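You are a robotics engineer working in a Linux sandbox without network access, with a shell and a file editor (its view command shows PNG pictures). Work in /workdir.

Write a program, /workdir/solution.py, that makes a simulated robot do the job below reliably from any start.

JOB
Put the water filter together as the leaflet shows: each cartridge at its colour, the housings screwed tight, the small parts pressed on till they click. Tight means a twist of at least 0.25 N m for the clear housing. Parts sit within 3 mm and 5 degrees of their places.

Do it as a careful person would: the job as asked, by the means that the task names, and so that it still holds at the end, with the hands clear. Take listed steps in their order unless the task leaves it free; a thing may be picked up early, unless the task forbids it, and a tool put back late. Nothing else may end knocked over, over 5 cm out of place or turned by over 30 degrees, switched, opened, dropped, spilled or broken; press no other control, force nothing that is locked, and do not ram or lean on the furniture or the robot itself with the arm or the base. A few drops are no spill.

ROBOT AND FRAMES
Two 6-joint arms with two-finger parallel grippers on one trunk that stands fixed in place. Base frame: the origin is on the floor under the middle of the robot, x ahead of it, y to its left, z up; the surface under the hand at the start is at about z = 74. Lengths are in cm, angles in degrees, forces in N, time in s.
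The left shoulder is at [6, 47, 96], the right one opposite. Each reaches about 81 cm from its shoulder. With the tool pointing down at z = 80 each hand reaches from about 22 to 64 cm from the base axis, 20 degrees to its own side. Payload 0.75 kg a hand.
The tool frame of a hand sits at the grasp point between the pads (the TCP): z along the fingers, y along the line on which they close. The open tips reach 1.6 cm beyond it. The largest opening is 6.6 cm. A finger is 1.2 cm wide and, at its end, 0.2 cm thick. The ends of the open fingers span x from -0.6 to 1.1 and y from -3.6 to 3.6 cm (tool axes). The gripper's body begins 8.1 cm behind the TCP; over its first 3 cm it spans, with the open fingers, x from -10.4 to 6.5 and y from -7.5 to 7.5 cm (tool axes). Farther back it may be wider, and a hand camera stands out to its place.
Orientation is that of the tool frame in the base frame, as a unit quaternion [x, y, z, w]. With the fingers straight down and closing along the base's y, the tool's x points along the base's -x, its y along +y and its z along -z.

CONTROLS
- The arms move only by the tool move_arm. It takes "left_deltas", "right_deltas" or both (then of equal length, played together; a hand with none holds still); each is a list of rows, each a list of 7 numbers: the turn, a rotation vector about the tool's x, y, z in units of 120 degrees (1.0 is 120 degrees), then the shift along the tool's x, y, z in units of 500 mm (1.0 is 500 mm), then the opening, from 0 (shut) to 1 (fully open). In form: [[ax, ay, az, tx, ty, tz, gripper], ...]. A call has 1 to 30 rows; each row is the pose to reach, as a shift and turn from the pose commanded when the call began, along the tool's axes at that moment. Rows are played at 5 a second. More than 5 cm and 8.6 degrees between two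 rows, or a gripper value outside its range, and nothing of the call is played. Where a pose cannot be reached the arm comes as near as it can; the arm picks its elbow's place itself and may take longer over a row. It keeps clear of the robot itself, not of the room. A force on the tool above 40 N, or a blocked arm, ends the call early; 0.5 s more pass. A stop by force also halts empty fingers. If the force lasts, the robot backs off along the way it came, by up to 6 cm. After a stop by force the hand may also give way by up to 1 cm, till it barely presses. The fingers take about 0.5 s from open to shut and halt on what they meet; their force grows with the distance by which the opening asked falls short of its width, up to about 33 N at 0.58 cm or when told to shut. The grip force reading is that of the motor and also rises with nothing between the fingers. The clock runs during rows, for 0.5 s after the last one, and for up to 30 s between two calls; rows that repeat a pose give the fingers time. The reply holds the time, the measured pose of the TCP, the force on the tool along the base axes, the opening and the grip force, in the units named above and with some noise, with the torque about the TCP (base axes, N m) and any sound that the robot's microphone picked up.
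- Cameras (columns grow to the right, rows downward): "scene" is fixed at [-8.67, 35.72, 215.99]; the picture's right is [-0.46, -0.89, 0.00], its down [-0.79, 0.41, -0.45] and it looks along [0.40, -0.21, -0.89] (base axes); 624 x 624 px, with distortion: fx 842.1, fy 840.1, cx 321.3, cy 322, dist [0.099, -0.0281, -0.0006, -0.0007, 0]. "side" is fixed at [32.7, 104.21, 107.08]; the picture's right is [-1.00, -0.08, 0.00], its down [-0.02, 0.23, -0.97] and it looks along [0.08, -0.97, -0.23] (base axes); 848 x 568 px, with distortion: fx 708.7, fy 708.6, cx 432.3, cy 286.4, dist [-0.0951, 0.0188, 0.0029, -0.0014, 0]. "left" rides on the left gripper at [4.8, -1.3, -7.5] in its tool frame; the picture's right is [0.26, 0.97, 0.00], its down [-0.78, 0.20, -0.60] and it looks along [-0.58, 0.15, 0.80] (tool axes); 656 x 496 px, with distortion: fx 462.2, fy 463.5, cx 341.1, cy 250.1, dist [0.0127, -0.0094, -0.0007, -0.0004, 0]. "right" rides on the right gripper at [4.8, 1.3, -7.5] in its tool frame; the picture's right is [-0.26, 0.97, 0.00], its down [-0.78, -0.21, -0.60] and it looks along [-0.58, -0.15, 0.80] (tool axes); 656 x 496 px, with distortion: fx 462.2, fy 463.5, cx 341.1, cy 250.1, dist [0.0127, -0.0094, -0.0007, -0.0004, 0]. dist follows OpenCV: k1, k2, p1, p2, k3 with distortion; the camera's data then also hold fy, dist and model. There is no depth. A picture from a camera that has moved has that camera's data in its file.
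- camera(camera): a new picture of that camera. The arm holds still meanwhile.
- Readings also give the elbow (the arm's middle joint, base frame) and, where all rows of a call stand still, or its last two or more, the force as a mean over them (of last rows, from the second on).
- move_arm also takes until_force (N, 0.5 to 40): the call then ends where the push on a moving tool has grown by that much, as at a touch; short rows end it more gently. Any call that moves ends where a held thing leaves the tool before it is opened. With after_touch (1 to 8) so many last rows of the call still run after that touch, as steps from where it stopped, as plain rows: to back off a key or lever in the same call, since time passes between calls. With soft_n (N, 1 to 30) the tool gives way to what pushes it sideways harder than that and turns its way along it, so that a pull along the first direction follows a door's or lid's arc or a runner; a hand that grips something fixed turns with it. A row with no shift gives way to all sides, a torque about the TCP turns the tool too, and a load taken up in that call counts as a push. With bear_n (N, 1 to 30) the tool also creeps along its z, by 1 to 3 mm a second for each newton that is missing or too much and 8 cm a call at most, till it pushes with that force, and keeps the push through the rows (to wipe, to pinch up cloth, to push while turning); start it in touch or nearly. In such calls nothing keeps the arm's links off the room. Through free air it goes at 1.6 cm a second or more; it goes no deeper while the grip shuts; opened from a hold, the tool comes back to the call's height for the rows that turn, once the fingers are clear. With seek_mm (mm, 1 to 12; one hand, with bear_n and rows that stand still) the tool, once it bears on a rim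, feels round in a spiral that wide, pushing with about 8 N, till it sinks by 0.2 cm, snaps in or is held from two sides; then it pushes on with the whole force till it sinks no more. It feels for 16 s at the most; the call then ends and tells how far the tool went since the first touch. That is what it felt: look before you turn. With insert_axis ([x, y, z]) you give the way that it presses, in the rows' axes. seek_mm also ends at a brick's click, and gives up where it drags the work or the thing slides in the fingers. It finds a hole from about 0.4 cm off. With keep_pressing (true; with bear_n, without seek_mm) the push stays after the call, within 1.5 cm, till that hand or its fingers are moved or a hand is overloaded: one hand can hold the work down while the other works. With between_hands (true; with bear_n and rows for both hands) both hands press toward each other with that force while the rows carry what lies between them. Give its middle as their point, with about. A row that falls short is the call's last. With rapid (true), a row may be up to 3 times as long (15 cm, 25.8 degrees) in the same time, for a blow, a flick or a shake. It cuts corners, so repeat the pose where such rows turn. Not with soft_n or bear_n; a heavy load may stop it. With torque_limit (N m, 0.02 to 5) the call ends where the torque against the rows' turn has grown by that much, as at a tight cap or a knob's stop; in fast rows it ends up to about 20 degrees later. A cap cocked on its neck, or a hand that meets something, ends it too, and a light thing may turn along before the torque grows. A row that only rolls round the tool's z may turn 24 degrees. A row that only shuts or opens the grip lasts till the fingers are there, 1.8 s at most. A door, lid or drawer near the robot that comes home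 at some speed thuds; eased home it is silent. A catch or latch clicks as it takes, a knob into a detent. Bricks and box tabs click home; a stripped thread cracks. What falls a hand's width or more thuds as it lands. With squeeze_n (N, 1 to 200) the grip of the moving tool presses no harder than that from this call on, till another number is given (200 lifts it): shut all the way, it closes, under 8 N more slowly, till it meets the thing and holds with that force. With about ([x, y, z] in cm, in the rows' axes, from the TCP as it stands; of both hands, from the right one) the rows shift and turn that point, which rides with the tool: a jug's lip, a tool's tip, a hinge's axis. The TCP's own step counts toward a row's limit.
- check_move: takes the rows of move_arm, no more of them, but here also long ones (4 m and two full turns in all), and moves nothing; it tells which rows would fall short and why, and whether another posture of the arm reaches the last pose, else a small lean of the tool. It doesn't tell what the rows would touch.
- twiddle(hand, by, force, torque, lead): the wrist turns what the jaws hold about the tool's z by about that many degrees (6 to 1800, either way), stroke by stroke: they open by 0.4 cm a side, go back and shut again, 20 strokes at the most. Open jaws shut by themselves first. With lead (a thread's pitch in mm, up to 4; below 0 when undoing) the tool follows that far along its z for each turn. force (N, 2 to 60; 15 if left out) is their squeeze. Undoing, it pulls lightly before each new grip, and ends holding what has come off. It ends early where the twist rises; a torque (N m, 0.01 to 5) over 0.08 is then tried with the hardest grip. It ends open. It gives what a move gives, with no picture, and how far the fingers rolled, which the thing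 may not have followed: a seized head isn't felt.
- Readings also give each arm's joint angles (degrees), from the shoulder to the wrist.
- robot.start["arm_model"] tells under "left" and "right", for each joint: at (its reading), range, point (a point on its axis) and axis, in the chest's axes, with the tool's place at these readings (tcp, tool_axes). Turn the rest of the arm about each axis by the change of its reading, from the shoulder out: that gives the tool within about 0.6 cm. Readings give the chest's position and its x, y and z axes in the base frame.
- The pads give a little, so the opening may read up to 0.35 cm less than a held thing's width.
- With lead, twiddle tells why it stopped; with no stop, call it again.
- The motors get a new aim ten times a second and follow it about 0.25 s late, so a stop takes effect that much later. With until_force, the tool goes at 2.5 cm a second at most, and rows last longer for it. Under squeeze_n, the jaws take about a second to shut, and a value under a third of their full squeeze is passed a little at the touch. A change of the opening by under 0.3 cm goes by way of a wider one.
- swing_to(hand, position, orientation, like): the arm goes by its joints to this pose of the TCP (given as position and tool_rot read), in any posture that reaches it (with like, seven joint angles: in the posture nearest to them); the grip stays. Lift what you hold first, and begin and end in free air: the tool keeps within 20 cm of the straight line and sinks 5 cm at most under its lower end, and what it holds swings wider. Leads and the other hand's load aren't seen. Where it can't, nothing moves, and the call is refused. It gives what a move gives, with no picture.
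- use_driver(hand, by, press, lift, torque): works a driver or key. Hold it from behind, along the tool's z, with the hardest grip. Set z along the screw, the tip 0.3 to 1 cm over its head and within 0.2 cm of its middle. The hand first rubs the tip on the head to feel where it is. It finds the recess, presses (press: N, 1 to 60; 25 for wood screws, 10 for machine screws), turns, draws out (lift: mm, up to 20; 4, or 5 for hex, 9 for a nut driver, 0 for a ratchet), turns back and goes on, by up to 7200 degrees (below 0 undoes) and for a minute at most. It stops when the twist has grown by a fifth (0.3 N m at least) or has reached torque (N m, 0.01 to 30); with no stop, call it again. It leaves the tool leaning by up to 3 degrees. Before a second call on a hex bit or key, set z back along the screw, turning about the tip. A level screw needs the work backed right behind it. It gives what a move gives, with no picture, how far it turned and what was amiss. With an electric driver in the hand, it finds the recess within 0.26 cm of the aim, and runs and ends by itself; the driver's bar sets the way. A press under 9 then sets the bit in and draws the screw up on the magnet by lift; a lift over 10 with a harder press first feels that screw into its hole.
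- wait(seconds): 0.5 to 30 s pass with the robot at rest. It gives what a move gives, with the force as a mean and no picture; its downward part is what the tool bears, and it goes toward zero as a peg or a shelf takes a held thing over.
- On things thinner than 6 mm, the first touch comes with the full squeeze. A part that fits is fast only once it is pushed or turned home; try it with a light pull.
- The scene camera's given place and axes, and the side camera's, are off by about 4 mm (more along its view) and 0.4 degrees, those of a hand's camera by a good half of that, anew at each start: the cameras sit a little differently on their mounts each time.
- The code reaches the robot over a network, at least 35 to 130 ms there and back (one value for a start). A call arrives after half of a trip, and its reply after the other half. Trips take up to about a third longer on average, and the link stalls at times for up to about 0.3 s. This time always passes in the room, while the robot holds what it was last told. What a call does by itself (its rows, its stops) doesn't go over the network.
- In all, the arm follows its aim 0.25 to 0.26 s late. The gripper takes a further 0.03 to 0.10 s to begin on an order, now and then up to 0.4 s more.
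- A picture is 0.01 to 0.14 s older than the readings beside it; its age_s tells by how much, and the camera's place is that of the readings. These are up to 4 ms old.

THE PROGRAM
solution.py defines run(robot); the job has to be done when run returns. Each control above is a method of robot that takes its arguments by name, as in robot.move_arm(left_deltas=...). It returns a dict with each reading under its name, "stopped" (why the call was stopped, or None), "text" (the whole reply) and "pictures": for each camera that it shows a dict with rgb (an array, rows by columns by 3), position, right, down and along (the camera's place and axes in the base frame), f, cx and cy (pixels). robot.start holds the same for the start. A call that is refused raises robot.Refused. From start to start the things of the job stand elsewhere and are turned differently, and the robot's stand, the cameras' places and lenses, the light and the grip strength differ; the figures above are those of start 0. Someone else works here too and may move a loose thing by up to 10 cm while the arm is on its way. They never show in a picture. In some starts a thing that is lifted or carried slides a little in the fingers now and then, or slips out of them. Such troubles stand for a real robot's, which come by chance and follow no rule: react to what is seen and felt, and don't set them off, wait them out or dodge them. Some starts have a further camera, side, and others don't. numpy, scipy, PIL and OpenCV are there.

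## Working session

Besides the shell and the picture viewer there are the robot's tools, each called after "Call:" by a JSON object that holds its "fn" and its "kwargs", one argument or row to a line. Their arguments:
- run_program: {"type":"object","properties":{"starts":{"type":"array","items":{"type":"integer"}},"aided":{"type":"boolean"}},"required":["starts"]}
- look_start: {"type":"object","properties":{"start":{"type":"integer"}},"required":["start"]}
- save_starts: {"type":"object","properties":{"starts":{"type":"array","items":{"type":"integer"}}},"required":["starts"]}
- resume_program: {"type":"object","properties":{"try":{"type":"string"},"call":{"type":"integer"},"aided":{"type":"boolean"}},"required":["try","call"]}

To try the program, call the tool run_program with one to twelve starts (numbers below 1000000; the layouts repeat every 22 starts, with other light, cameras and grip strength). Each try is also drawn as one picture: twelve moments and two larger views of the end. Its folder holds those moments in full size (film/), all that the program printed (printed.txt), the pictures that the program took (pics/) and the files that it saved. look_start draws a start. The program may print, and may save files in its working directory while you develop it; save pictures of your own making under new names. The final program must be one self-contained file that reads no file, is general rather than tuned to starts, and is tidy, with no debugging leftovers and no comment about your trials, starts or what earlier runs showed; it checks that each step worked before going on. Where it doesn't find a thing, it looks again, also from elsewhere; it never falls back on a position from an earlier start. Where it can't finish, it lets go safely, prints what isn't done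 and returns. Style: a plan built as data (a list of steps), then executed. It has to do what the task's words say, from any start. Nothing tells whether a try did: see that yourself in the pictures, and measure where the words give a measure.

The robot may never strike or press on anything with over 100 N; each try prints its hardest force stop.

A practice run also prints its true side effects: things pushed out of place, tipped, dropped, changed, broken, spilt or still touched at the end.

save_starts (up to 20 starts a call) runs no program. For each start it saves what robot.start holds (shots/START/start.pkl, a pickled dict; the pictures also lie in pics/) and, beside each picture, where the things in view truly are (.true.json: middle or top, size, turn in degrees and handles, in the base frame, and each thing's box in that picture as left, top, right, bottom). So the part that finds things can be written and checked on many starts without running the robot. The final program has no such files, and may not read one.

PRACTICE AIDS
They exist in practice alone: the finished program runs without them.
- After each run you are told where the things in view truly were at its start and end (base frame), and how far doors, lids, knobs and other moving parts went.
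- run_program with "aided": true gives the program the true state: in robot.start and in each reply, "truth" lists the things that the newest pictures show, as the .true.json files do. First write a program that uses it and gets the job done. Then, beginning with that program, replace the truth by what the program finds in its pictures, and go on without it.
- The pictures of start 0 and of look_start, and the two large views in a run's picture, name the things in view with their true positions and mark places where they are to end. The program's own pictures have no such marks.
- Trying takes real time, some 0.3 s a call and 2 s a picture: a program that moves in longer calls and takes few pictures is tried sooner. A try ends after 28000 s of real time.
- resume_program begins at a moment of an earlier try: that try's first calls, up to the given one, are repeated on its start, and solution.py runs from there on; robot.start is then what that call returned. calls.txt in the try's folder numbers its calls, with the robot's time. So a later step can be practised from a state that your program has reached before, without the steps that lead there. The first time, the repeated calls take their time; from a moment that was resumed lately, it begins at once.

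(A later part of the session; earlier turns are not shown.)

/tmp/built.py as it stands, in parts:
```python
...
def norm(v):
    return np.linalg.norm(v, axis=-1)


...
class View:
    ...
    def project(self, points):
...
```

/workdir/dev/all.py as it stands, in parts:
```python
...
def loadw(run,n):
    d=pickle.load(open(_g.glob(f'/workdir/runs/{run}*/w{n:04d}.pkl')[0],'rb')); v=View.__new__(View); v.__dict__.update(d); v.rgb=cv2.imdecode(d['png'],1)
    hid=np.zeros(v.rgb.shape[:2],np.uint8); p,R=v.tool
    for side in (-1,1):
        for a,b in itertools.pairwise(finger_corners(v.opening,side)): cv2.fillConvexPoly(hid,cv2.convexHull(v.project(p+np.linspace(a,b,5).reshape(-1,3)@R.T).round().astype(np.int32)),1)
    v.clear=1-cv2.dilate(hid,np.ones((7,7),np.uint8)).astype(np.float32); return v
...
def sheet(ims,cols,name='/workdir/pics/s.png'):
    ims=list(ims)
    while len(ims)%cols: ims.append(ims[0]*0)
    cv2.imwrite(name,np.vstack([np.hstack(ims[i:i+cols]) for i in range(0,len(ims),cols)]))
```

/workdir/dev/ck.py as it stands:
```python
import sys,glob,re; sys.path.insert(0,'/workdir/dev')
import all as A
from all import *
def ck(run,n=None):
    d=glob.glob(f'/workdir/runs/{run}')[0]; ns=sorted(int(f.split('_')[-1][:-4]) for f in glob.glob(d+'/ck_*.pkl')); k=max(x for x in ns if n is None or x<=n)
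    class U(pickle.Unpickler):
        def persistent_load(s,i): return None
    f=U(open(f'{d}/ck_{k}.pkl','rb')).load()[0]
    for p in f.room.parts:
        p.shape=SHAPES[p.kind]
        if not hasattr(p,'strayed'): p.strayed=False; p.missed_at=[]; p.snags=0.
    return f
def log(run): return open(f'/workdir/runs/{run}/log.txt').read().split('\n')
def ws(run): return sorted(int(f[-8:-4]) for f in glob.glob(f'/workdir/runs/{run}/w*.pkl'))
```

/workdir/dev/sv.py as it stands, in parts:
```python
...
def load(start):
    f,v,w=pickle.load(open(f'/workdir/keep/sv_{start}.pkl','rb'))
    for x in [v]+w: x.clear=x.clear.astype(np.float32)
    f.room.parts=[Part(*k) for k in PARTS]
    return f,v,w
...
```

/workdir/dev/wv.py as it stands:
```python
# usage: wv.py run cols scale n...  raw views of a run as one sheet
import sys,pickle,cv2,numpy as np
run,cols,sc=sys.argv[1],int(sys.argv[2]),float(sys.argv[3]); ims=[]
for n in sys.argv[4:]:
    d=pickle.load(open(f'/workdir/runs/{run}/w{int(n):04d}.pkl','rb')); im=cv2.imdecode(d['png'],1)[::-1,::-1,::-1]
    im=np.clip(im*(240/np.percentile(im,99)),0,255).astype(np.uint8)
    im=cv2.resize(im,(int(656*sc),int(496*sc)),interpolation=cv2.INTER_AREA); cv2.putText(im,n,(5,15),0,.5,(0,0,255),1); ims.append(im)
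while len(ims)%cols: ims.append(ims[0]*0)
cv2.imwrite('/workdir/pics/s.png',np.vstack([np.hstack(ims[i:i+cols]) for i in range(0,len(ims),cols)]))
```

View /workdir/pics/s.png

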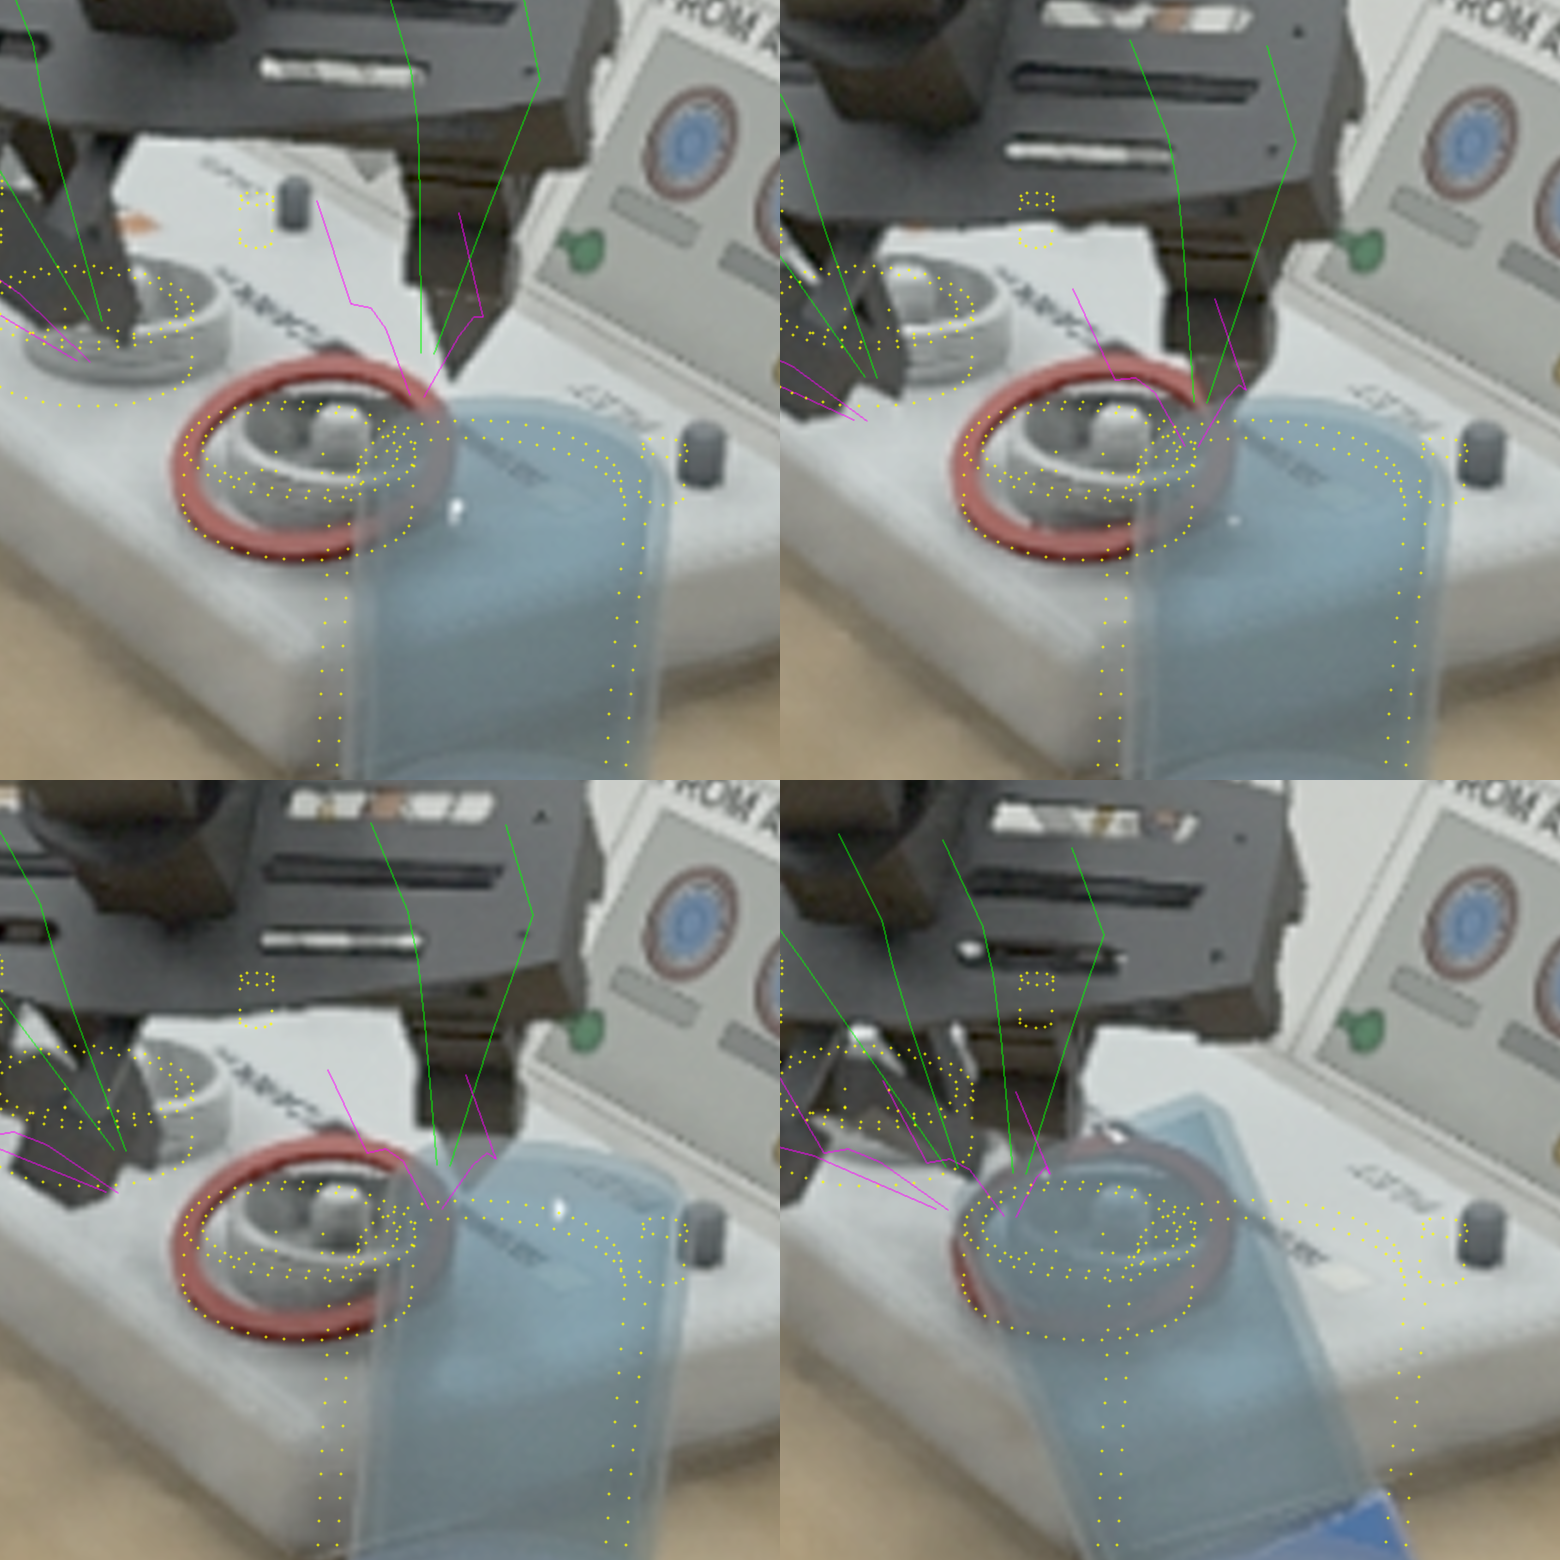

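```bash
cd /workdir; grep -n "TROUBLE\|stopped\|checkpoint" runs/030_start91/log.txt | cut -c1-170 | awk 'NR>14' ; sed -n '/checkpoint.*knob/,/checkpoint.*spout/p' runs/030_start91/log.txt | grep -v " pull \| press " | cut -c1-170 | head -150
```

```text
204:   [500 t=758.1] stopped in row 4 (right hand): the torque grew by the amount asked; the commanded pose is now the measured one
206:   [505 t=763.4] stopped in row 2 (right hand): the torque grew by the amount asked; the commanded pose is now the measured one
210:== checkpoint 512 t=771.1 real=1101 ('housing', 'clear', (-3.5, 2.5), 0) mem=317 cpu=74
246:   [634 t=1001.2] stopped in row 11 (left hand): the torque grew by the amount asked; the commanded pose is now the measured one
248:   [639 t=1008.1] stopped in row 3 (left hand): the torque grew by the amount asked; the commanded pose is now the measured one
252:== checkpoint 646 t=1015.8 real=1512 ('housing', 'clear', (5.0, 2.5), 0) mem=317 cpu=86
295:   [781 t=1255.4] stopped in row 3 (left hand): the torque grew by the amount asked; the commanded pose is now the measured one
297:   [786 t=1260.8] stopped in row 3 (left hand): the torque grew by the amount asked; the commanded pose is now the measured one
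301:== checkpoint 793 t=1270.0 real=1885 ('elbow', 'green', (-15.0, -4.6), 180) mem=317 cpu=98
302:== checkpoint 793 t=1270.0 real=1885 ('elbow', 'green', (-15.0, -4.6), 180) mem=317 cpu=98
337:== checkpoint 889 t=1448.1 real=2117 ('drain cap', 'yellow', (0.8, -4.8), 0) mem=317 cpu=137
352:== checkpoint 930 t=1510.7 real=2217 ('drain cap', 'yellow', (0.8, -4.8), 0) mem=317 cpu=143
366:== checkpoint 960 t=1560.8 real=2279 ('knob', 'black', (13.5, -4.0), 0) mem=317 cpu=147
367:== checkpoint 960 t=1560.8 real=2279 ('knob', 'black', (13.5, -4.0), 0) mem=317 cpu=147
372: 971 TROUBLE no hand can bring the black knob there
434:1171 TROUBLE the black knob does not go on
479:1347 TROUBLE the black knob does not go on
491:1384 TROUBLE the black knob is not where it was
522:1460 TROUBLE the black knob is not where it was
535:1488 TROUBLE the black knob is not where it was
546:1512 TROUBLE the black knob is not where it was
583:== checkpoint 1608 t=2643.2 real=3708 ('spout', 'chrome', (13.5, 3.0), 0) mem=317 cpu=347
584:== checkpoint 1608 t=2643.2 real=3708 ('spout', 'chrome', (13.5, 3.0), 0) mem=317 cpu=347
607:== checkpoint 1664 t=2730.9 real=3801 None mem=317 cpu=362
== checkpoint 960 t=1560.8 real=2279 ('knob', 'black', (13.5, -4.0), 0) mem=317 cpu=147
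== checkpoint 960 t=1560.8 real=2279 ('knob', 'black', (13.5, -4.0), 0) mem=317 cpu=147
 960 pick black knob [36.55 2.50 73.79] left 1.50 26 50 0.40 True
 965 locate black knob [-0.18 -0.11 2.39] [-180.00 0.00 0.00] 0.77 0.43 1.00
 966 pick black knob [36.37 2.39 76.19] left 1.50 0 0 inf True
 971 locate black knob [-0.00 -0.00 0.00] [0.13 0.23 -15.02] 0.77 0.39 1.00
 971 TROUBLE no hand can bring the black knob there
 976 pick black knob [36.37 2.38 76.19] left 1.50 -125 140 13.89 False
 981 locate black knob [-0.01 0.02 -2.16] [177.85 -23.86 -0.85] 0.72 0.50 1.00
 982 pick black knob [36.36 2.41 74.03] left 1.50 26 50 0.39 True
 987 locate black knob [0.02 -0.00 2.20] [-179.99 0.83 1.14] 0.67 0.41 1.00
 988 pick black knob [36.38 2.41 76.23] left 1.50 -125 160 13.54 False
 993 locate black knob [-0.03 -0.01 -2.19] [-178.46 -22.54 1.30] 0.72 0.51 1.00
 994 pick black knob [36.35 2.40 74.04] left 1.50 34 190 0.55 True
 999 locate black knob [0.06 0.01 2.20] [-174.13 -45.56 1.39] 0.66 0.46 1.00
1000 pick black knob [36.41 2.41 76.24] left 1.50 -125 170 13.46 False
1005 locate black knob [-0.04 -0.02 -0.06] [-0.61 0.17 -15.07] 0.77 0.40 1.00
1006 pick black knob [36.36 2.39 76.18] left 1.50 -125 160 13.44 False
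1010 locate black knob [0.02 0.00 -2.16] [-173.47 35.85 -0.20] 0.62 0.60 1.00
1011 pick black knob [36.38 2.39 74.02] left 1.50 26 70 0.39 True
1016 locate black knob [-0.05 -0.06 2.18] [165.73 -70.24 0.80] 0.70 0.45 1.00
1017 pick black knob [36.33 2.33 76.21] left 1.50 -125 280 14.73 False
1022 locate black knob [0.02 0.05 -0.02] [-1.22 1.05 8.25] 0.78 0.47 1.00
1027 locate black knob [0.02 -0.01 0.03] [0.20 -0.54 -5.04] 0.60 0.31 1.00
1032 at grasp [-0.05 0.11 -0.19] [0.19 0.03 -0.12] [-2.40 2.20 6.20] 0.31
1033 closed 2.88 2.92 [-0.09 0.12 -0.19] [0.13 0.06 -0.11]
1035 in hand [0.15 -0.04 -0.26] [-0.57 -1.85 0.77] 0.59 1
1035 next stop 6.88 [36.50 42.73 75.25] False
1039 in hand [0.05 0.02 -0.30] [-0.53 -7.88 0.68] 0.45 1
1039 next stop 10.62 [36.50 40.27 75.25] False
1043 in hand [-0.00 -0.02 -0.00] [-0.00 -0.00 0.00] 0.38 1
1046 set down [-0.02 0.07 0.18] [-1.80 0.70 15.10]
1049 pick black knob [36.48 40.34 75.25] left 1.50 55 110 1.76 True
1053 locate black knob [-0.59 0.12 0.31] [-3.28 -0.17 1.37] 0.54 0.58 1.00
1057 locate black knob [-0.00 0.14 -0.07] [-2.47 -0.07 -1.46] 0.56 0.30 1.00
1061 at grasp [-0.09 0.01 0.06] [-0.12 0.10 -0.08] [1.90 0.50 -2.40] 0.94
1062 closed 2.82 2.92 [-0.06 0.00 0.05] [-0.20 -0.02 -0.11]
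1066 in hand [0.26 -0.03 -0.67] [0.72 1.11 -1.08] 0.53 2
1066 next stop 0.31 [57.55 27.51 77.53] True
1070 in hand [0.02 0.02 -0.02] [0.00 0.00 -0.00] 0.59 1
1075 offer [0.00 0.00 0.00] [0.26 -0.09 1.36] 1.10 [-6.30 1.30 11.30]
1078 in hand [-0.00 0.09 0.01] [0.00 0.00 -0.00] 0.60 1
1081 offer [0.08 0.00 0.00] [0.37 -0.14 1.34] 1.10 [-6.60 0.80 9.40]
1084 in hand [-0.00 0.01 0.00] [0.00 0.00 -0.00] 0.61 1
1090 offer [-0.07 0.07 0.00] [0.34 -0.10 1.36] 1.10 [-3.50 1.10 8.90]
1093 in hand [0.05 0.02 -0.08] [0.00 0.00 -0.00] 0.60 1
1099 offer [0.01 -0.12 0.00] [0.46 -0.27 1.37] 1.10 [-4.50 1.40 7.30]
1102 in hand [0.01 0.02 -0.01] [0.00 0.00 0.00] 0.58 1
1107 offer [0.08 0.11 0.00] [0.48 -0.01 1.35] 1.10 [-6.10 1.00 8.70]
1110 in hand [0.01 0.02 -0.02] [0.00 0.00 -0.00] 0.58 1
1113 offer [-0.15 -0.03 0.00] [0.21 -0.12 1.37] 1.10 [-3.80 1.80 9.00]
1116 in hand [0.03 0.01 -0.04] [0.00 0.00 -0.00] 0.61 1
1119 offer [0.14 -0.09 0.00] [0.49 -0.27 1.35] 1.10 [-6.70 1.70 10.50]
1122 in hand [-0.05 -0.03 0.07] [0.00 0.00 -0.00] 0.59 1
1124 offer [-0.05 0.18 0.00] [0.48 0.06 1.33] 1.10 [-7.40 1.50 9.60]
1127 in hand [-0.02 -0.03 0.02] [0.00 0.00 -0.00] 0.62 1
1133 offer [-0.10 -0.18 0.00] [-0.02 -0.34 1.42] 1.10 [-7.50 0.90 10.60]
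1136 in hand [-0.01 0.02 0.11] [0.00 0.00 -0.00] 0.44 1
1140 offer [0.21 0.08 0.00] [0.65 -0.01 1.34] 1.10 [-1.90 1.50 7.80]
1143 in hand [0.03 0.04 -0.04] [0.00 0.00 -0.00] 0.50 1
1146 offer [-0.23 0.09 0.00] [0.02 -0.00 1.31] 1.10 [-8.40 3.20 11.10]
1149 in hand [-0.01 -0.03 -0.02] [0.00 0.00 -0.00] 0.51 1
1154 offer [0.11 -0.24 0.00] [0.48 -0.32 1.34] 1.10 [-6.40 2.40 11.70]
1157 in hand [0.02 0.03 -0.06] [0.00 0.00 -0.00] 0.52 1
1159 offer [0.08 0.27 0.00] [0.33 0.18 1.32] 1.10 [-5.50 0.60 8.30]
1162 in hand [0.05 0.04 -0.07] [0.00 0.00 -0.00] 0.53 1
1168 offer [-0.26 -0.15 0.00] [0.10 -0.29 1.34] 1.10 [-5.40 2.00 9.60]
1171 in hand [-0.03 -0.04 0.05] [0.00 0.00 -0.00] 0.53 1
1171 TROUBLE the black knob does not go on
1175 next stop 8.53 [36.50 -5.00 73.79] False
1178 in hand [-0.03 -0.04 0.04] [0.00 0.00 -0.00] 0.50 1
1182 set down [0.16 -0.23 0.52] [-0.10 -1.00 10.70]
1185 pick black knob [36.66 -5.23 73.79] left 1.50 26 50 0.07 True
1189 base [-0.09 0.03 -0.03] 0.15 0.62
1191 locate black knob [1.12 -0.37 0.01] [0.00 -0.00 0.00] 0.27 0.37 1.00
1195 any slant 0.48
1195 locate black knob [0.80 -0.14 0.52] [1.79 -0.92 113.76] 0.48 0.41 1.00
1196 pick black knob [37.45 -5.37 74.32] left 1.50 26 300 0.07 True
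1198 locate black knob [-0.01 0.03 0.01] [-0.00 -0.00 0.00] 0.45 0.45 1.00
1202 locate black knob [-0.03 0.05 0.07] [-0.00 -0.00 -0.00] 0.43 0.38 1.00
1206 at grasp [0.03 0.04 0.07] [-0.11 -0.16 0.15] [-2.40 4.10 0.90] 0.72
1207 closed 2.83 2.92 [-0.04 0.01 0.06] [-0.22 0.04 0.08]
1211 in hand [-0.04 0.01 0.25] [-0.00 0.00 0.00] 0.31 2
1211 next stop 0.05 [57.42 27.54 77.49] True
1216 in hand [0.03 -0.02 0.00] [0.00 -0.00 -0.00] 0.31 2
1222 offer [0.00 0.00 0.00] [0.26 -0.39 1.20] 1.10 [-6.20 2.10 11.80]
1227 in hand [-0.00 0.01 0.01] [-0.00 -0.00 0.00] 0.30 2
1233 offer [0.08 0.00 0.00] [0.46 0.01 1.20] 1.10 [-1.00 1.10 9.50]
1238 in hand [-0.00 0.00 0.00] [-0.00 -0.00 0.00] 0.30 2
1242 offer [-0.07 0.07 0.00] [0.25 -0.04 1.20] 1.10 [-4.40 0.50 11.70]
1247 in hand [-0.00 0.00 -0.00] [-0.00 -0.00 0.00] 0.32 2
1249 offer [0.01 -0.12 0.00] [0.20 -0.24 1.17] 1.10 [-3.00 1.50 10.80]
1254 in hand [-0.00 -0.00 0.00] [-0.00 -0.00 0.00] 0.31 2
1257 offer [0.08 0.11 0.00] [0.43 0.02 1.20] 1.10 [-1.60 1.80 9.70]
1262 in hand [-0.00 0.00 -0.00] [-0.00 -0.00 0.00] 0.32 2
1265 offer [-0.15 -0.03 0.00] [0.27 -0.16 1.20] 1.10 [-0.80 0.60 8.60]
1270 in hand [-0.00 0.00 0.00] [-0.00 -0.00 0.00] 0.32 2
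1273 offer [0.14 -0.09 0.00] [0.53 -0.34 1.21] 1.10 [-0.90 1.20 6.90]
1278 in hand [-0.00 -0.00 0.00] [-0.00 -0.00 0.00] 0.30 2
1281 offer [-0.05 0.18 0.00] [0.32 -0.01 1.18] 1.10 [-4.70 1.20 12.00]
1286 in hand [0.00 -0.00 -0.00] [-0.00 -0.00 0.00] 0.30 2
1292 offer [-0.10 -0.18 0.00] [0.25 -0.28 1.20] 1.10 [-2.10 0.80 7.80]
1297 in hand [-0.00 0.00 0.00] [0.00 0.00 -0.00] 0.31 2
1303 offer [0.21 0.08 0.00] [0.41 -0.06 1.19] 1.10 [-3.20 1.10 7.10]
1308 in hand [0.00 0.00 -0.00] [0.00 0.00 -0.00] 0.31 2
1312 offer [-0.23 0.09 0.00] [0.03 -0.02 1.18] 1.10 [-4.00 2.20 10.60]
1317 in hand [0.00 -0.01 -0.00] [0.00 0.00 -0.00] 0.31 2
1323 offer [0.11 -0.24 0.00] [0.43 -0.41 1.21] 1.10 [-3.40 0.90 9.40]
1328 in hand [-0.00 0.00 0.01] [0.00 0.00 -0.00] 0.30 2
1333 offer [0.08 0.27 0.00] [0.35 0.12 1.17] 1.10 [-2.10 0.80 8.00]
1338 in hand [-0.00 0.00 0.00] [0.00 0.00 -0.00] 0.31 2
1342 offer [-0.26 -0.15 0.00] [0.06 -0.22 1.20] 1.10 [-2.50 0.00 8.20]
1347 in hand [-0.00 0.00 0.00] [0.00 0.00 -0.00] 0.32 2
1347 TROUBLE the black knob does not go on
1351 next stop 5.16 [27.50 -11.00 73.79] False
1356 in hand [0.00 0.00 -0.01] [0.00 0.00 -0.00] 0.33 2
1360 set down [0.03 -0.24 0.45] [-1.00 2.00 8.20]
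1363 pick black knob [27.53 -11.24 73.79] left 1.50 34 300 0.34 True
1367 base [-0.01 -0.02 0.01] -0.04 0.64
1369 locate black knob [0.08 -0.38 0.01] [-0.00 -0.00 0.00] 0.23 0.37 1.00
1373 any slant 0.72
1373 locate black knob [-0.03 0.10 2.79] [-50.49 -172.40 1.08] 0.72 0.33 1.00
1374 pick black knob [27.50 -11.14 76.59] right 1.50 -125 220 13.55 False
1379 locate black knob [-0.04 -0.06 -0.29] [-0.56 0.17 -7.82] 0.64 0.36 1.00
1384 locate black knob [-0.05 -0.03 0.08] [1.50 -0.33 -2.85] 0.56 0.07 1.00
1384 TROUBLE the black knob is not where it was
1389 found black knob 0.70 ([27.45 -10.80 73.79] [0.00 0.00 1.00] 0.00)
1389 pick black knob [27.45 -10.80 73.79] left 1.50 18 280 0.24 True
1393 locate black knob [0.02 -0.34 2.80] [180.00 -0.00 0.00] 0.73 0.36 1.00
1394 pick black knob [27.47 -11.14 76.59] right 1.50 -125 10 15.32 False
1399 any slant 0.59
1399 locate black knob [0.01 -0.06 -0.30] [-0.80 -1.33 -179.10] 0.59 0.36 1.00
1400 pick black knob [27.47 -11.20 76.29] right 1.50 -125 230 16.41 False
1403 any slant 0.45
1403 locate black knob [-0.02 0.00 -2.15] [-107.98 -143.42 3.65] 0.45 0.25 1.00
1404 pick black knob [27.45 -11.20 74.14] left 1.50 34 350 0.34 True
1409 locate black knob [0.05 0.08 2.45] [-47.09 173.72 -1.77] 0.78 0.33 1.00
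1410 pick black knob [27.50 -11.13 76.59] right 1.50 -125 340 15.64 False
1415 any slant 0.63
1415 locate black knob [-0.02 -0.05 -0.30] [-1.95 -2.08 -98.34] 0.63 0.37 1.00
1416 pick black knob [27.48 -11.17 76.29] right 1.50 -125 240 16.35 False
1419 locate black knob [0.00 -0.05 -2.17] [170.99 54.91 -2.65] 0.46 0.28 1.00
1420 pick black knob [27.48 -11.22 74.12] left 1.50 18 80 0.29 True
1425 locate black knob [0.02 0.09 2.47] [-157.68 -86.78 2.44] 0.73 0.34 1.00
1426 pick black knob [27.50 -11.13 76.59] right 1.50 -125 260 15.02 False
1431 locate black knob [-0.03 -0.11 -2.44] [-166.87 -67.10 2.26] 0.48 0.39 1.00
1432 pick black knob [27.47 -11.25 74.14] left 1.50 34 70 0.39 True
1437 locate black knob [0.02 0.10 2.43] [-173.87 -46.53 2.10] 0.71 0.33 1.00
1438 pick black knob [27.49 -11.15 76.57] right 1.50 -125 250 15.18 False
1443 locate black knob [-0.05 -0.10 -2.41] [178.18 25.45 -1.79] 0.46 0.39 1.00
```

```bash
cd /workdir; sed -n '/checkpoint.*knob/,/checkpoint.*None/p' runs/030_start91/log.txt | grep -v " pull " | cut -c1-170 | tail -n +151 | grep -v "pick\|any slant"; grep -n -B6 -A12 "TROUBLE the arm was\|TROUBLE something" runs/030_start91/log.txt | cut -c1-170; python dev/wv.py 030_start91 4 0.6 963 965 1027 1032 1035 1043 1051 1053 1066 1070 1193 1195 1211 1371 1373 1384
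```

```text
1449 locate black knob [0.05 0.12 2.43] [-179.95 -4.00 1.45] 0.73 0.35 1.00
1455 locate black knob [-0.03 -0.04 -0.29] [0.29 0.47 6.13] 0.67 0.37 1.00
1460 locate black knob [-0.06 -0.04 0.07] [0.65 -0.89 -7.47] 0.51 0.10 1.00
1460 TROUBLE the black knob is not where it was
1465 found black knob 0.70 ([27.45 -10.80 73.79] [0.00 0.00 1.00] 0.00)
1469 locate black knob [0.02 -0.38 2.75] [180.00 0.00 -0.00] 0.71 0.31 1.00
1475 locate black knob [-0.02 -0.00 -0.25] [-1.27 0.75 20.78] 0.69 0.37 1.00
1479 locate black knob [0.01 -0.01 -0.01] [1.12 3.31 156.45] 0.62 0.24 1.00
1483 locate black knob [-0.01 0.01 0.03] [0.19 0.07 2.17] 0.58 0.37 1.00
1488 locate black knob [-0.05 -0.04 0.07] [1.17 0.21 -5.04] 0.57 0.08 1.00
1488 TROUBLE the black knob is not where it was
1493 found black knob 0.70 ([27.45 -10.80 73.79] [0.00 0.00 1.00] 0.00)
1498 locate black knob [0.03 -0.38 2.77] [180.00 -0.00 -0.00] 0.76 0.36 1.00
1504 locate black knob [-0.04 -0.01 -0.25] [-0.25 1.69 173.15] 0.65 0.36 1.00
1508 locate black knob [0.03 0.01 -0.02] [0.52 0.52 5.59] 0.55 0.24 1.00
1512 locate black knob [-0.06 -0.03 0.06] [-0.86 -1.06 -4.97] 0.49 0.09 1.00
1512 TROUBLE the black knob is not where it was
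1517 found black knob 0.70 ([27.45 -10.80 73.79] [0.00 0.00 1.00] 0.00)
1521 locate black knob [0.01 -0.38 2.75] [180.00 -0.00 0.00] 0.67 0.33 1.00
1527 locate chrome spout [0.08 -0.10 0.05] [0.00 0.00 -1.07] 0.55 0.44 1.00
1531 locate chrome spout [-0.05 -0.01 0.09] [0.00 0.00 0.06] 0.51 0.40 0.60
1536 at grasp [0.10 0.22 0.22] [0.23 -0.35 0.15] [-1.00 -2.70 0.20] 0.67
1537 closed 0.76 0.80 [0.08 0.18 0.19] [0.22 -0.14 -0.08]
1539 in hand [-0.09 -0.01 0.11] [-0.00 0.00 -0.00] 0.70 1
1539 next stop 0.14 [30.50 -24.50 73.79] False
1542 in hand [0.01 -0.01 0.02] [0.00 0.00 0.00] 0.63 1
1545 set down [0.12 0.01 0.02] [-0.50 -0.70 9.60]
1553 locate black knob [0.02 0.03 0.04] [-0.56 0.18 -23.84] 0.76 0.35 1.00
1557 locate black knob [-0.01 0.00 -0.00] [-0.16 0.07 -5.31] 0.77 0.63 1.00
1561 locate black knob [0.01 0.02 0.02] [-0.59 -0.91 -2.30] 0.68 0.32 1.00
1564 at grasp [0.02 0.08 0.01] [-0.08 0.22 0.13] [-2.00 3.10 1.20] 0.29
1565 closed 2.82 2.92 [-0.00 0.13 0.04] [-0.12 0.14 0.11]
1567 in hand [0.01 -0.06 -0.04] [-0.00 0.00 0.00] 0.63 1
1567 next stop 7.03 [36.50 42.73 75.25] False
1571 in hand [0.05 0.02 -0.02] [-0.32 1.18 0.45] 0.65 1
1574 set down [0.14 0.09 0.05] [-2.20 -0.70 10.60]
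1581 locate black knob [-0.21 0.05 0.02] [-1.66 -0.01 -2.18] 0.67 0.50 1.00
1585 locate black knob [0.02 0.03 0.01] [1.06 -0.01 0.57] 0.61 0.39 1.00
1589 at grasp [-0.09 0.11 -0.01] [0.26 -0.13 -0.20] [2.30 -1.60 -3.10] 0.95
1590 closed 2.83 2.92 [-0.06 0.14 -0.09] [0.30 0.01 -0.06]
1592 in hand [0.11 0.01 -0.11] [0.00 0.00 -0.00] 0.54 1
1592 next stop 0.26 [57.42 27.52 77.50] True
1595 in hand [0.00 -0.01 -0.02] [0.00 -0.00 -0.00] 0.62 1
1599 offer [0.00 0.00 0.00] [-0.00 0.08 0.49] 1.10 [-3.10 -0.20 2.20]
   [1601 t=2633.1] heard: snap
1601 press 4 [0.06 0.13 -0.11] [2.80 -2.70 12.40] snap
1608 base [0.02 -0.01 -0.01] 0.01 0.62
1608 seated black knob [0.03 0.00 -0.00] [0.00 -0.00 -0.00] 0.65 0.68
== checkpoint 1608 t=2643.2 real=3708 ('spout', 'chrome', (13.5, 3.0), 0) mem=317 cpu=347
== checkpoint 1608 t=2643.2 real=3708 ('spout', 'chrome', (13.5, 3.0), 0) mem=317 cpu=347
1613 locate chrome spout [-0.04 -0.29 -0.02] [0.00 0.00 -0.36] 0.53 0.59 1.00
1617 locate chrome spout [-0.08 -0.02 0.09] [-0.00 -0.00 -1.03] 0.49 0.45 0.57
1621 at grasp [0.04 -0.01 0.12] [0.05 0.29 0.16] [-1.50 -1.70 0.10] 0.71
1622 closed 0.78 0.80 [-0.04 -0.03 0.06] [-0.00 0.35 0.08]
1624 in hand [-0.09 -0.02 0.07] [-0.00 0.00 -0.00] 0.65 1
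1624 next stop 5.84 [36.50 -5.00 73.79] False
1627 in hand [0.01 -0.00 -0.01] [-0.00 0.00 -0.00] 0.62 1
1630 set down [-0.10 -0.09 0.04] [-0.40 -0.70 8.30]
1638 locate chrome spout [0.17 -0.05 0.12] [0.00 -0.00 -0.30] 0.58 0.28 1.00
1642 locate chrome spout [-0.02 0.05 0.09] [-0.00 -0.00 1.94] 0.55 0.34 0.57
1647 at grasp [0.15 -0.06 0.13] [-0.21 -0.38 -0.07] [-2.60 4.70 0.70] 0.68
1648 closed 0.78 0.80 [0.14 0.00 0.09] [-0.23 -0.27 0.09]
1650 in hand [-0.03 0.02 0.02] [-0.00 0.00 -0.00] 0.73 1
1650 next stop 0.19 [50.57 26.17 77.49] True
1653 in hand [0.17 -0.00 0.27] [-0.01 0.00 -0.01] 0.70 1
1655 offer [0.00 0.00 0.00] [0.05 0.01 0.28] 1.10 [0.90 -1.10 1.10]
   [1657 t=2720.6] heard: snap
1657 press 4 [0.03 0.07 -0.12] [-0.60 1.50 10.40] snap
1664 base [0.02 -0.01 0.02] 0.17 0.58
1664 seated chrome spout [0.06 0.02 0.06] [0.00 0.00 0.06] 0.61 0.50
== checkpoint 1664 t=2730.9 real=3801 None mem=317 cpu=362
50- 116 locate red seal [-0.04 -0.02 0.03] [-0.00 -0.00 -0.00] 0.72 0.79 1.00
51- 120 at grasp [-0.04 0.09 -0.06] [0.11 0.22 0.18] [1.40 -0.30 0.80] 0.97
52- 121 closed 5.66 5.86 [0.00 0.02 0.03] [0.09 0.24 0.13]
53- 123 in hand [-0.18 0.04 -0.05] [-4.46 -0.41 2.16] 0.80 1
54- 123 next stop 8.11 [29.00 -3.50 73.79] False
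55-   [124 t=191.9] heard: thud, thud | stopped in row 26 (left hand): the held thing left the tool; the commanded pose is now the measured one
56: 124 TROUBLE the arm was stopped
57- 130 found red seal 0.94 ([29.90 0.05 73.79] [0.00 0.00 1.00] 0.00)
58- 130 pick red seal [29.90 0.05 73.79] left 0.19 26 40 3.06 True
59- 134 locate red seal [0.20 -0.33 0.24] [-0.00 0.00 0.00] 0.85 0.88 1.00
60- 138 locate red seal [-0.02 0.01 -0.00] [-0.00 0.00 -0.00] 0.84 0.85 1.00
61- 141 at grasp [0.02 0.07 -0.11] [0.20 -0.29 0.14] [-0.30 0.10 1.50] 0.99
62- 142 closed 5.66 5.86 [0.02 0.08 -0.07] [0.17 -0.21 0.26]
63- 144 in hand [-0.35 0.01 -0.02] [-1.37 0.91 0.71] 0.78 1
64- 144 next stop 0.00 [57.51 15.94 77.51] True
65- 147 in hand [-0.00 0.00 0.01] [-0.00 -0.00 0.00] 0.76 1
66- 157 in hand [0.01 -0.00 -0.02] [-0.00 0.00 0.00] 0.41 1
67- 157 seal at [-0.07 0.08 0.20] [0.00 0.00 1.00] [5.50 -2.50 -1.60] 0
68- 164 base [-0.04 0.01 -0.05] 0.01 0.71
--
132- 291 locate blue end cap [0.09 0.02 0.01] [-0.00 0.00 0.00] 0.81 0.87 1.00
133- 295 locate blue end cap [0.00 0.02 0.05] [-0.00 -0.00 0.00] 0.81 0.72 1.00
134- 298 at grasp [-0.12 -0.06 -0.01] [-0.22 0.14 -0.13] [-3.80 5.00 1.20] 0.98
135- 299 closed 1.63 1.74 [-0.12 -0.04 0.01] [-0.22 0.14 -0.13]
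136- 301 in hand [0.05 0.01 -0.06] [0.00 0.00 -0.00] 0.66 1
137- 301 next stop 0.05 [57.39 7.51 84.42] True
138: 303 TROUBLE something has been moved
139- 307 found black knob 0.80 ([36.55 2.50 73.79] [0.00 0.00 1.00] 0.00)
140- 307 next stop 0.05 [57.39 7.51 84.42] True
141- 310 in hand [0.02 -0.01 -0.00] [0.00 -0.00 -0.00] 0.61 1
142- 316 offer [0.00 0.00 0.00] [-0.12 0.03 0.05] 0.85 [-0.70 0.60 0.80]
143- 318 press 6 [-0.13 0.04 -0.04] [0.70 -2.60 9.50] 
144- 319 in hand [0.01 0.00 -0.03] [0.00 -0.00 -0.00] 0.58 1
145- 319 home? [-0.15 0.06 -0.01] [0.00 -0.00 1.00]
146- 326 base [-0.05 0.02 -0.04] -0.01 0.81
147- 326 seated blue end cap [0.08 0.05 -0.01] [0.08 0.08 0.00] 0.88 0.71
148-== checkpoint 326 t=466.0 real=614 ('end cap', 'blue', (5.0, 2.5), 0) mem=317 cpu=58
149- 326 pick blue end cap [41.10 31.20 73.79] left 1.95 26 80 0.08 True
150- 328 locate blue end cap [-0.20 -0.09 -0.01] [-0.00 0.00 0.00] 0.70 0.79 1.00Traceback (most recent call last):
  File "/workdir/dev/wv.py", line 5, in <module>
    d=pickle.load(open(f'/workdir/runs/{run}/w{int(n):04d}.pkl','rb')); im=cv2.imdecode(d['png'],1)[::-1,::-1,::-1]
                  ~~~~^^^^^^^^^^^^^^^^^^^^^^^^^^^^^^^^^^^^^^^^^^^^^^^
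FileNotFoundError: [Errno 2] No such file or directory: '/workdir/runs/030_start91/w0963.pkl'
```

View /workdir/pics/s.png

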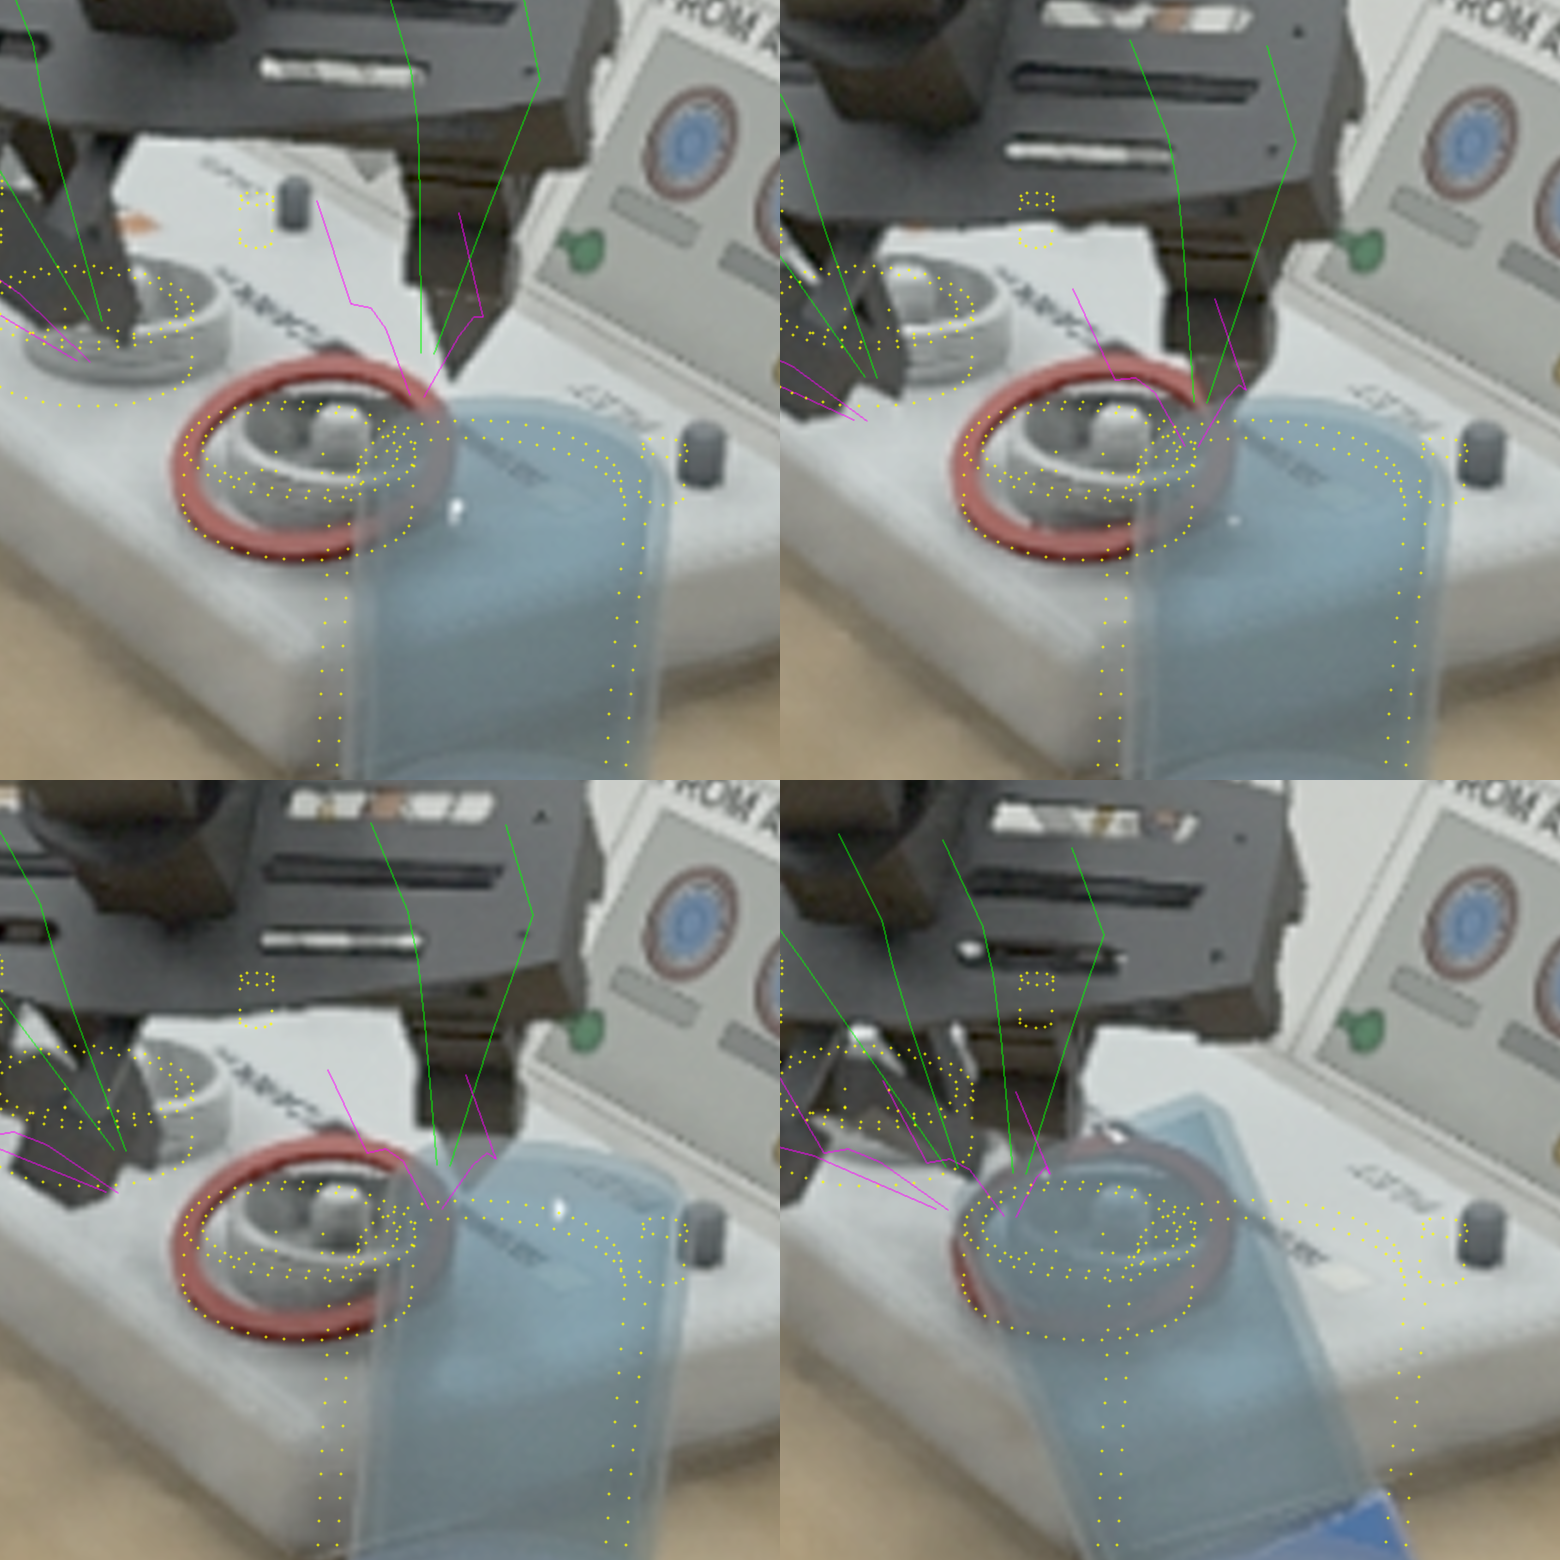

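```bash
cd /workdir; cat > dev/wv.py <<'E'
# usage: wv.py run cols scale n...  raw views of a run as one sheet (the last one up to n)
import sys,pickle,cv2,glob,numpy as np
run,cols,sc=sys.argv[1],int(sys.argv[2]),float(sys.argv[3]); ims=[]; N=sorted(int(f[-8:-4]) for f in glob.glob(f'/workdir/runs/{run}/w*.pkl'))
for n in sys.argv[4:]:
    n=max(k for k in N if k<=int(n)); d=pickle.load(open(f'/workdir/runs/{run}/w{n:04d}.pkl','rb')); im=cv2.imdecode(d['png'],1)[::-1,::-1,::-1]
    im=np.clip((im/np.percentile(im,99))**.7*245,0,255).astype(np.uint8)
    im=cv2.resize(im,(int(656*sc),int(496*sc)),interpolation=cv2.INTER_AREA); cv2.putText(im,str(n),(5,15),0,.5,(0,0,255),1); ims.append(im)
while len(ims)%cols: ims.append(ims[0]*0)
cv2.imwrite('/workdir/pics/s.png',np.vstack([np.hstack(ims[i:i+cols]) for i in range(0,len(ims),cols)]))
E
cat > /tmp/t3.py <<'E'
from ck import *
ims=[]
for n,P in ((963,(36.4,2.4)),(965,(36.4,2.4)),(1027,(36.4,2.4)),(1051,(36,40.4)),(1053,(36,40.4)),(1057,(36,40.4)),(1193,(37.4,-5.4)),(1195,(37.4,-5.4)),(1202,(37.4,-5.4)),(1371,(27.5,-11.2)),(1373,(27.5,-11.2)),(1384,(27.5,-11.2))):
    n=max(k for k in ws('030_start91') if k<=n); v=loadw('030_start91',n); c=v.project(np.r_[P,75.]); d=norm(v.p-np.r_[P,75]); s=int(3*460/d)
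    im=np.clip((v.rgb[...,::-1]/np.percentile(v.rgb,99))**.55*245,0,255).astype(np.uint8)
    im=cv2.resize(cv2.getRectSubPix(im,(2*s,2*s),tuple(map(float,c)))[::-1,::-1],(300,300),interpolation=cv2.INTER_CUBIC); cv2.putText(im,str(n),(5,15),0,.5,(0,0,255),1); ims.append(im)
sheet(ims,4,'/workdir/pics/s.png')
E
grep -n "def loadw" -A12 dev/all.py; dev/py /tmp/t3.py
```

```text
9:def loadw(run,n):
10-    d=pickle.load(open(_g.glob(f'/workdir/runs/{run}*/w{n:04d}.pkl')[0],'rb')); v=View.__new__(View); v.__dict__.update(d); v.rgb=cv2.imdecode(d['png'],1)
11-    hid=np.zeros(v.rgb.shape[:2],np.uint8); p,R=v.tool
12-    for side in (-1,1):
13-        for a,b in itertools.pairwise(finger_corners(v.opening,side)): cv2.fillConvexPoly(hid,cv2.convexHull(v.project(p+np.linspace(a,b,5).reshape(-1,3)@R.T).round().astype(np.int32)),1)
14-    v.clear=1-cv2.dilate(hid,np.ones((7,7),np.uint8)).astype(np.float32); return v
15-def over(v,Ts,text=''):
16-    im=bright(v)
17-    for T in Ts:
18-        for p in v.project(outline(v,T,np.vstack(Ts),6)[0]): cv2.circle(im,tuple((p*8).round().astype(int)),8,(255,0,255),-1,cv2.LINE_AA,3)
19-    im=im[::-1,::-1].copy(); cv2.putText(im,text,(5,20),0,.6,(0,255,255),2); return im
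20-def sheet(ims,cols,name='/workdir/pics/s.png'):
21-    ims=list(ims)
```

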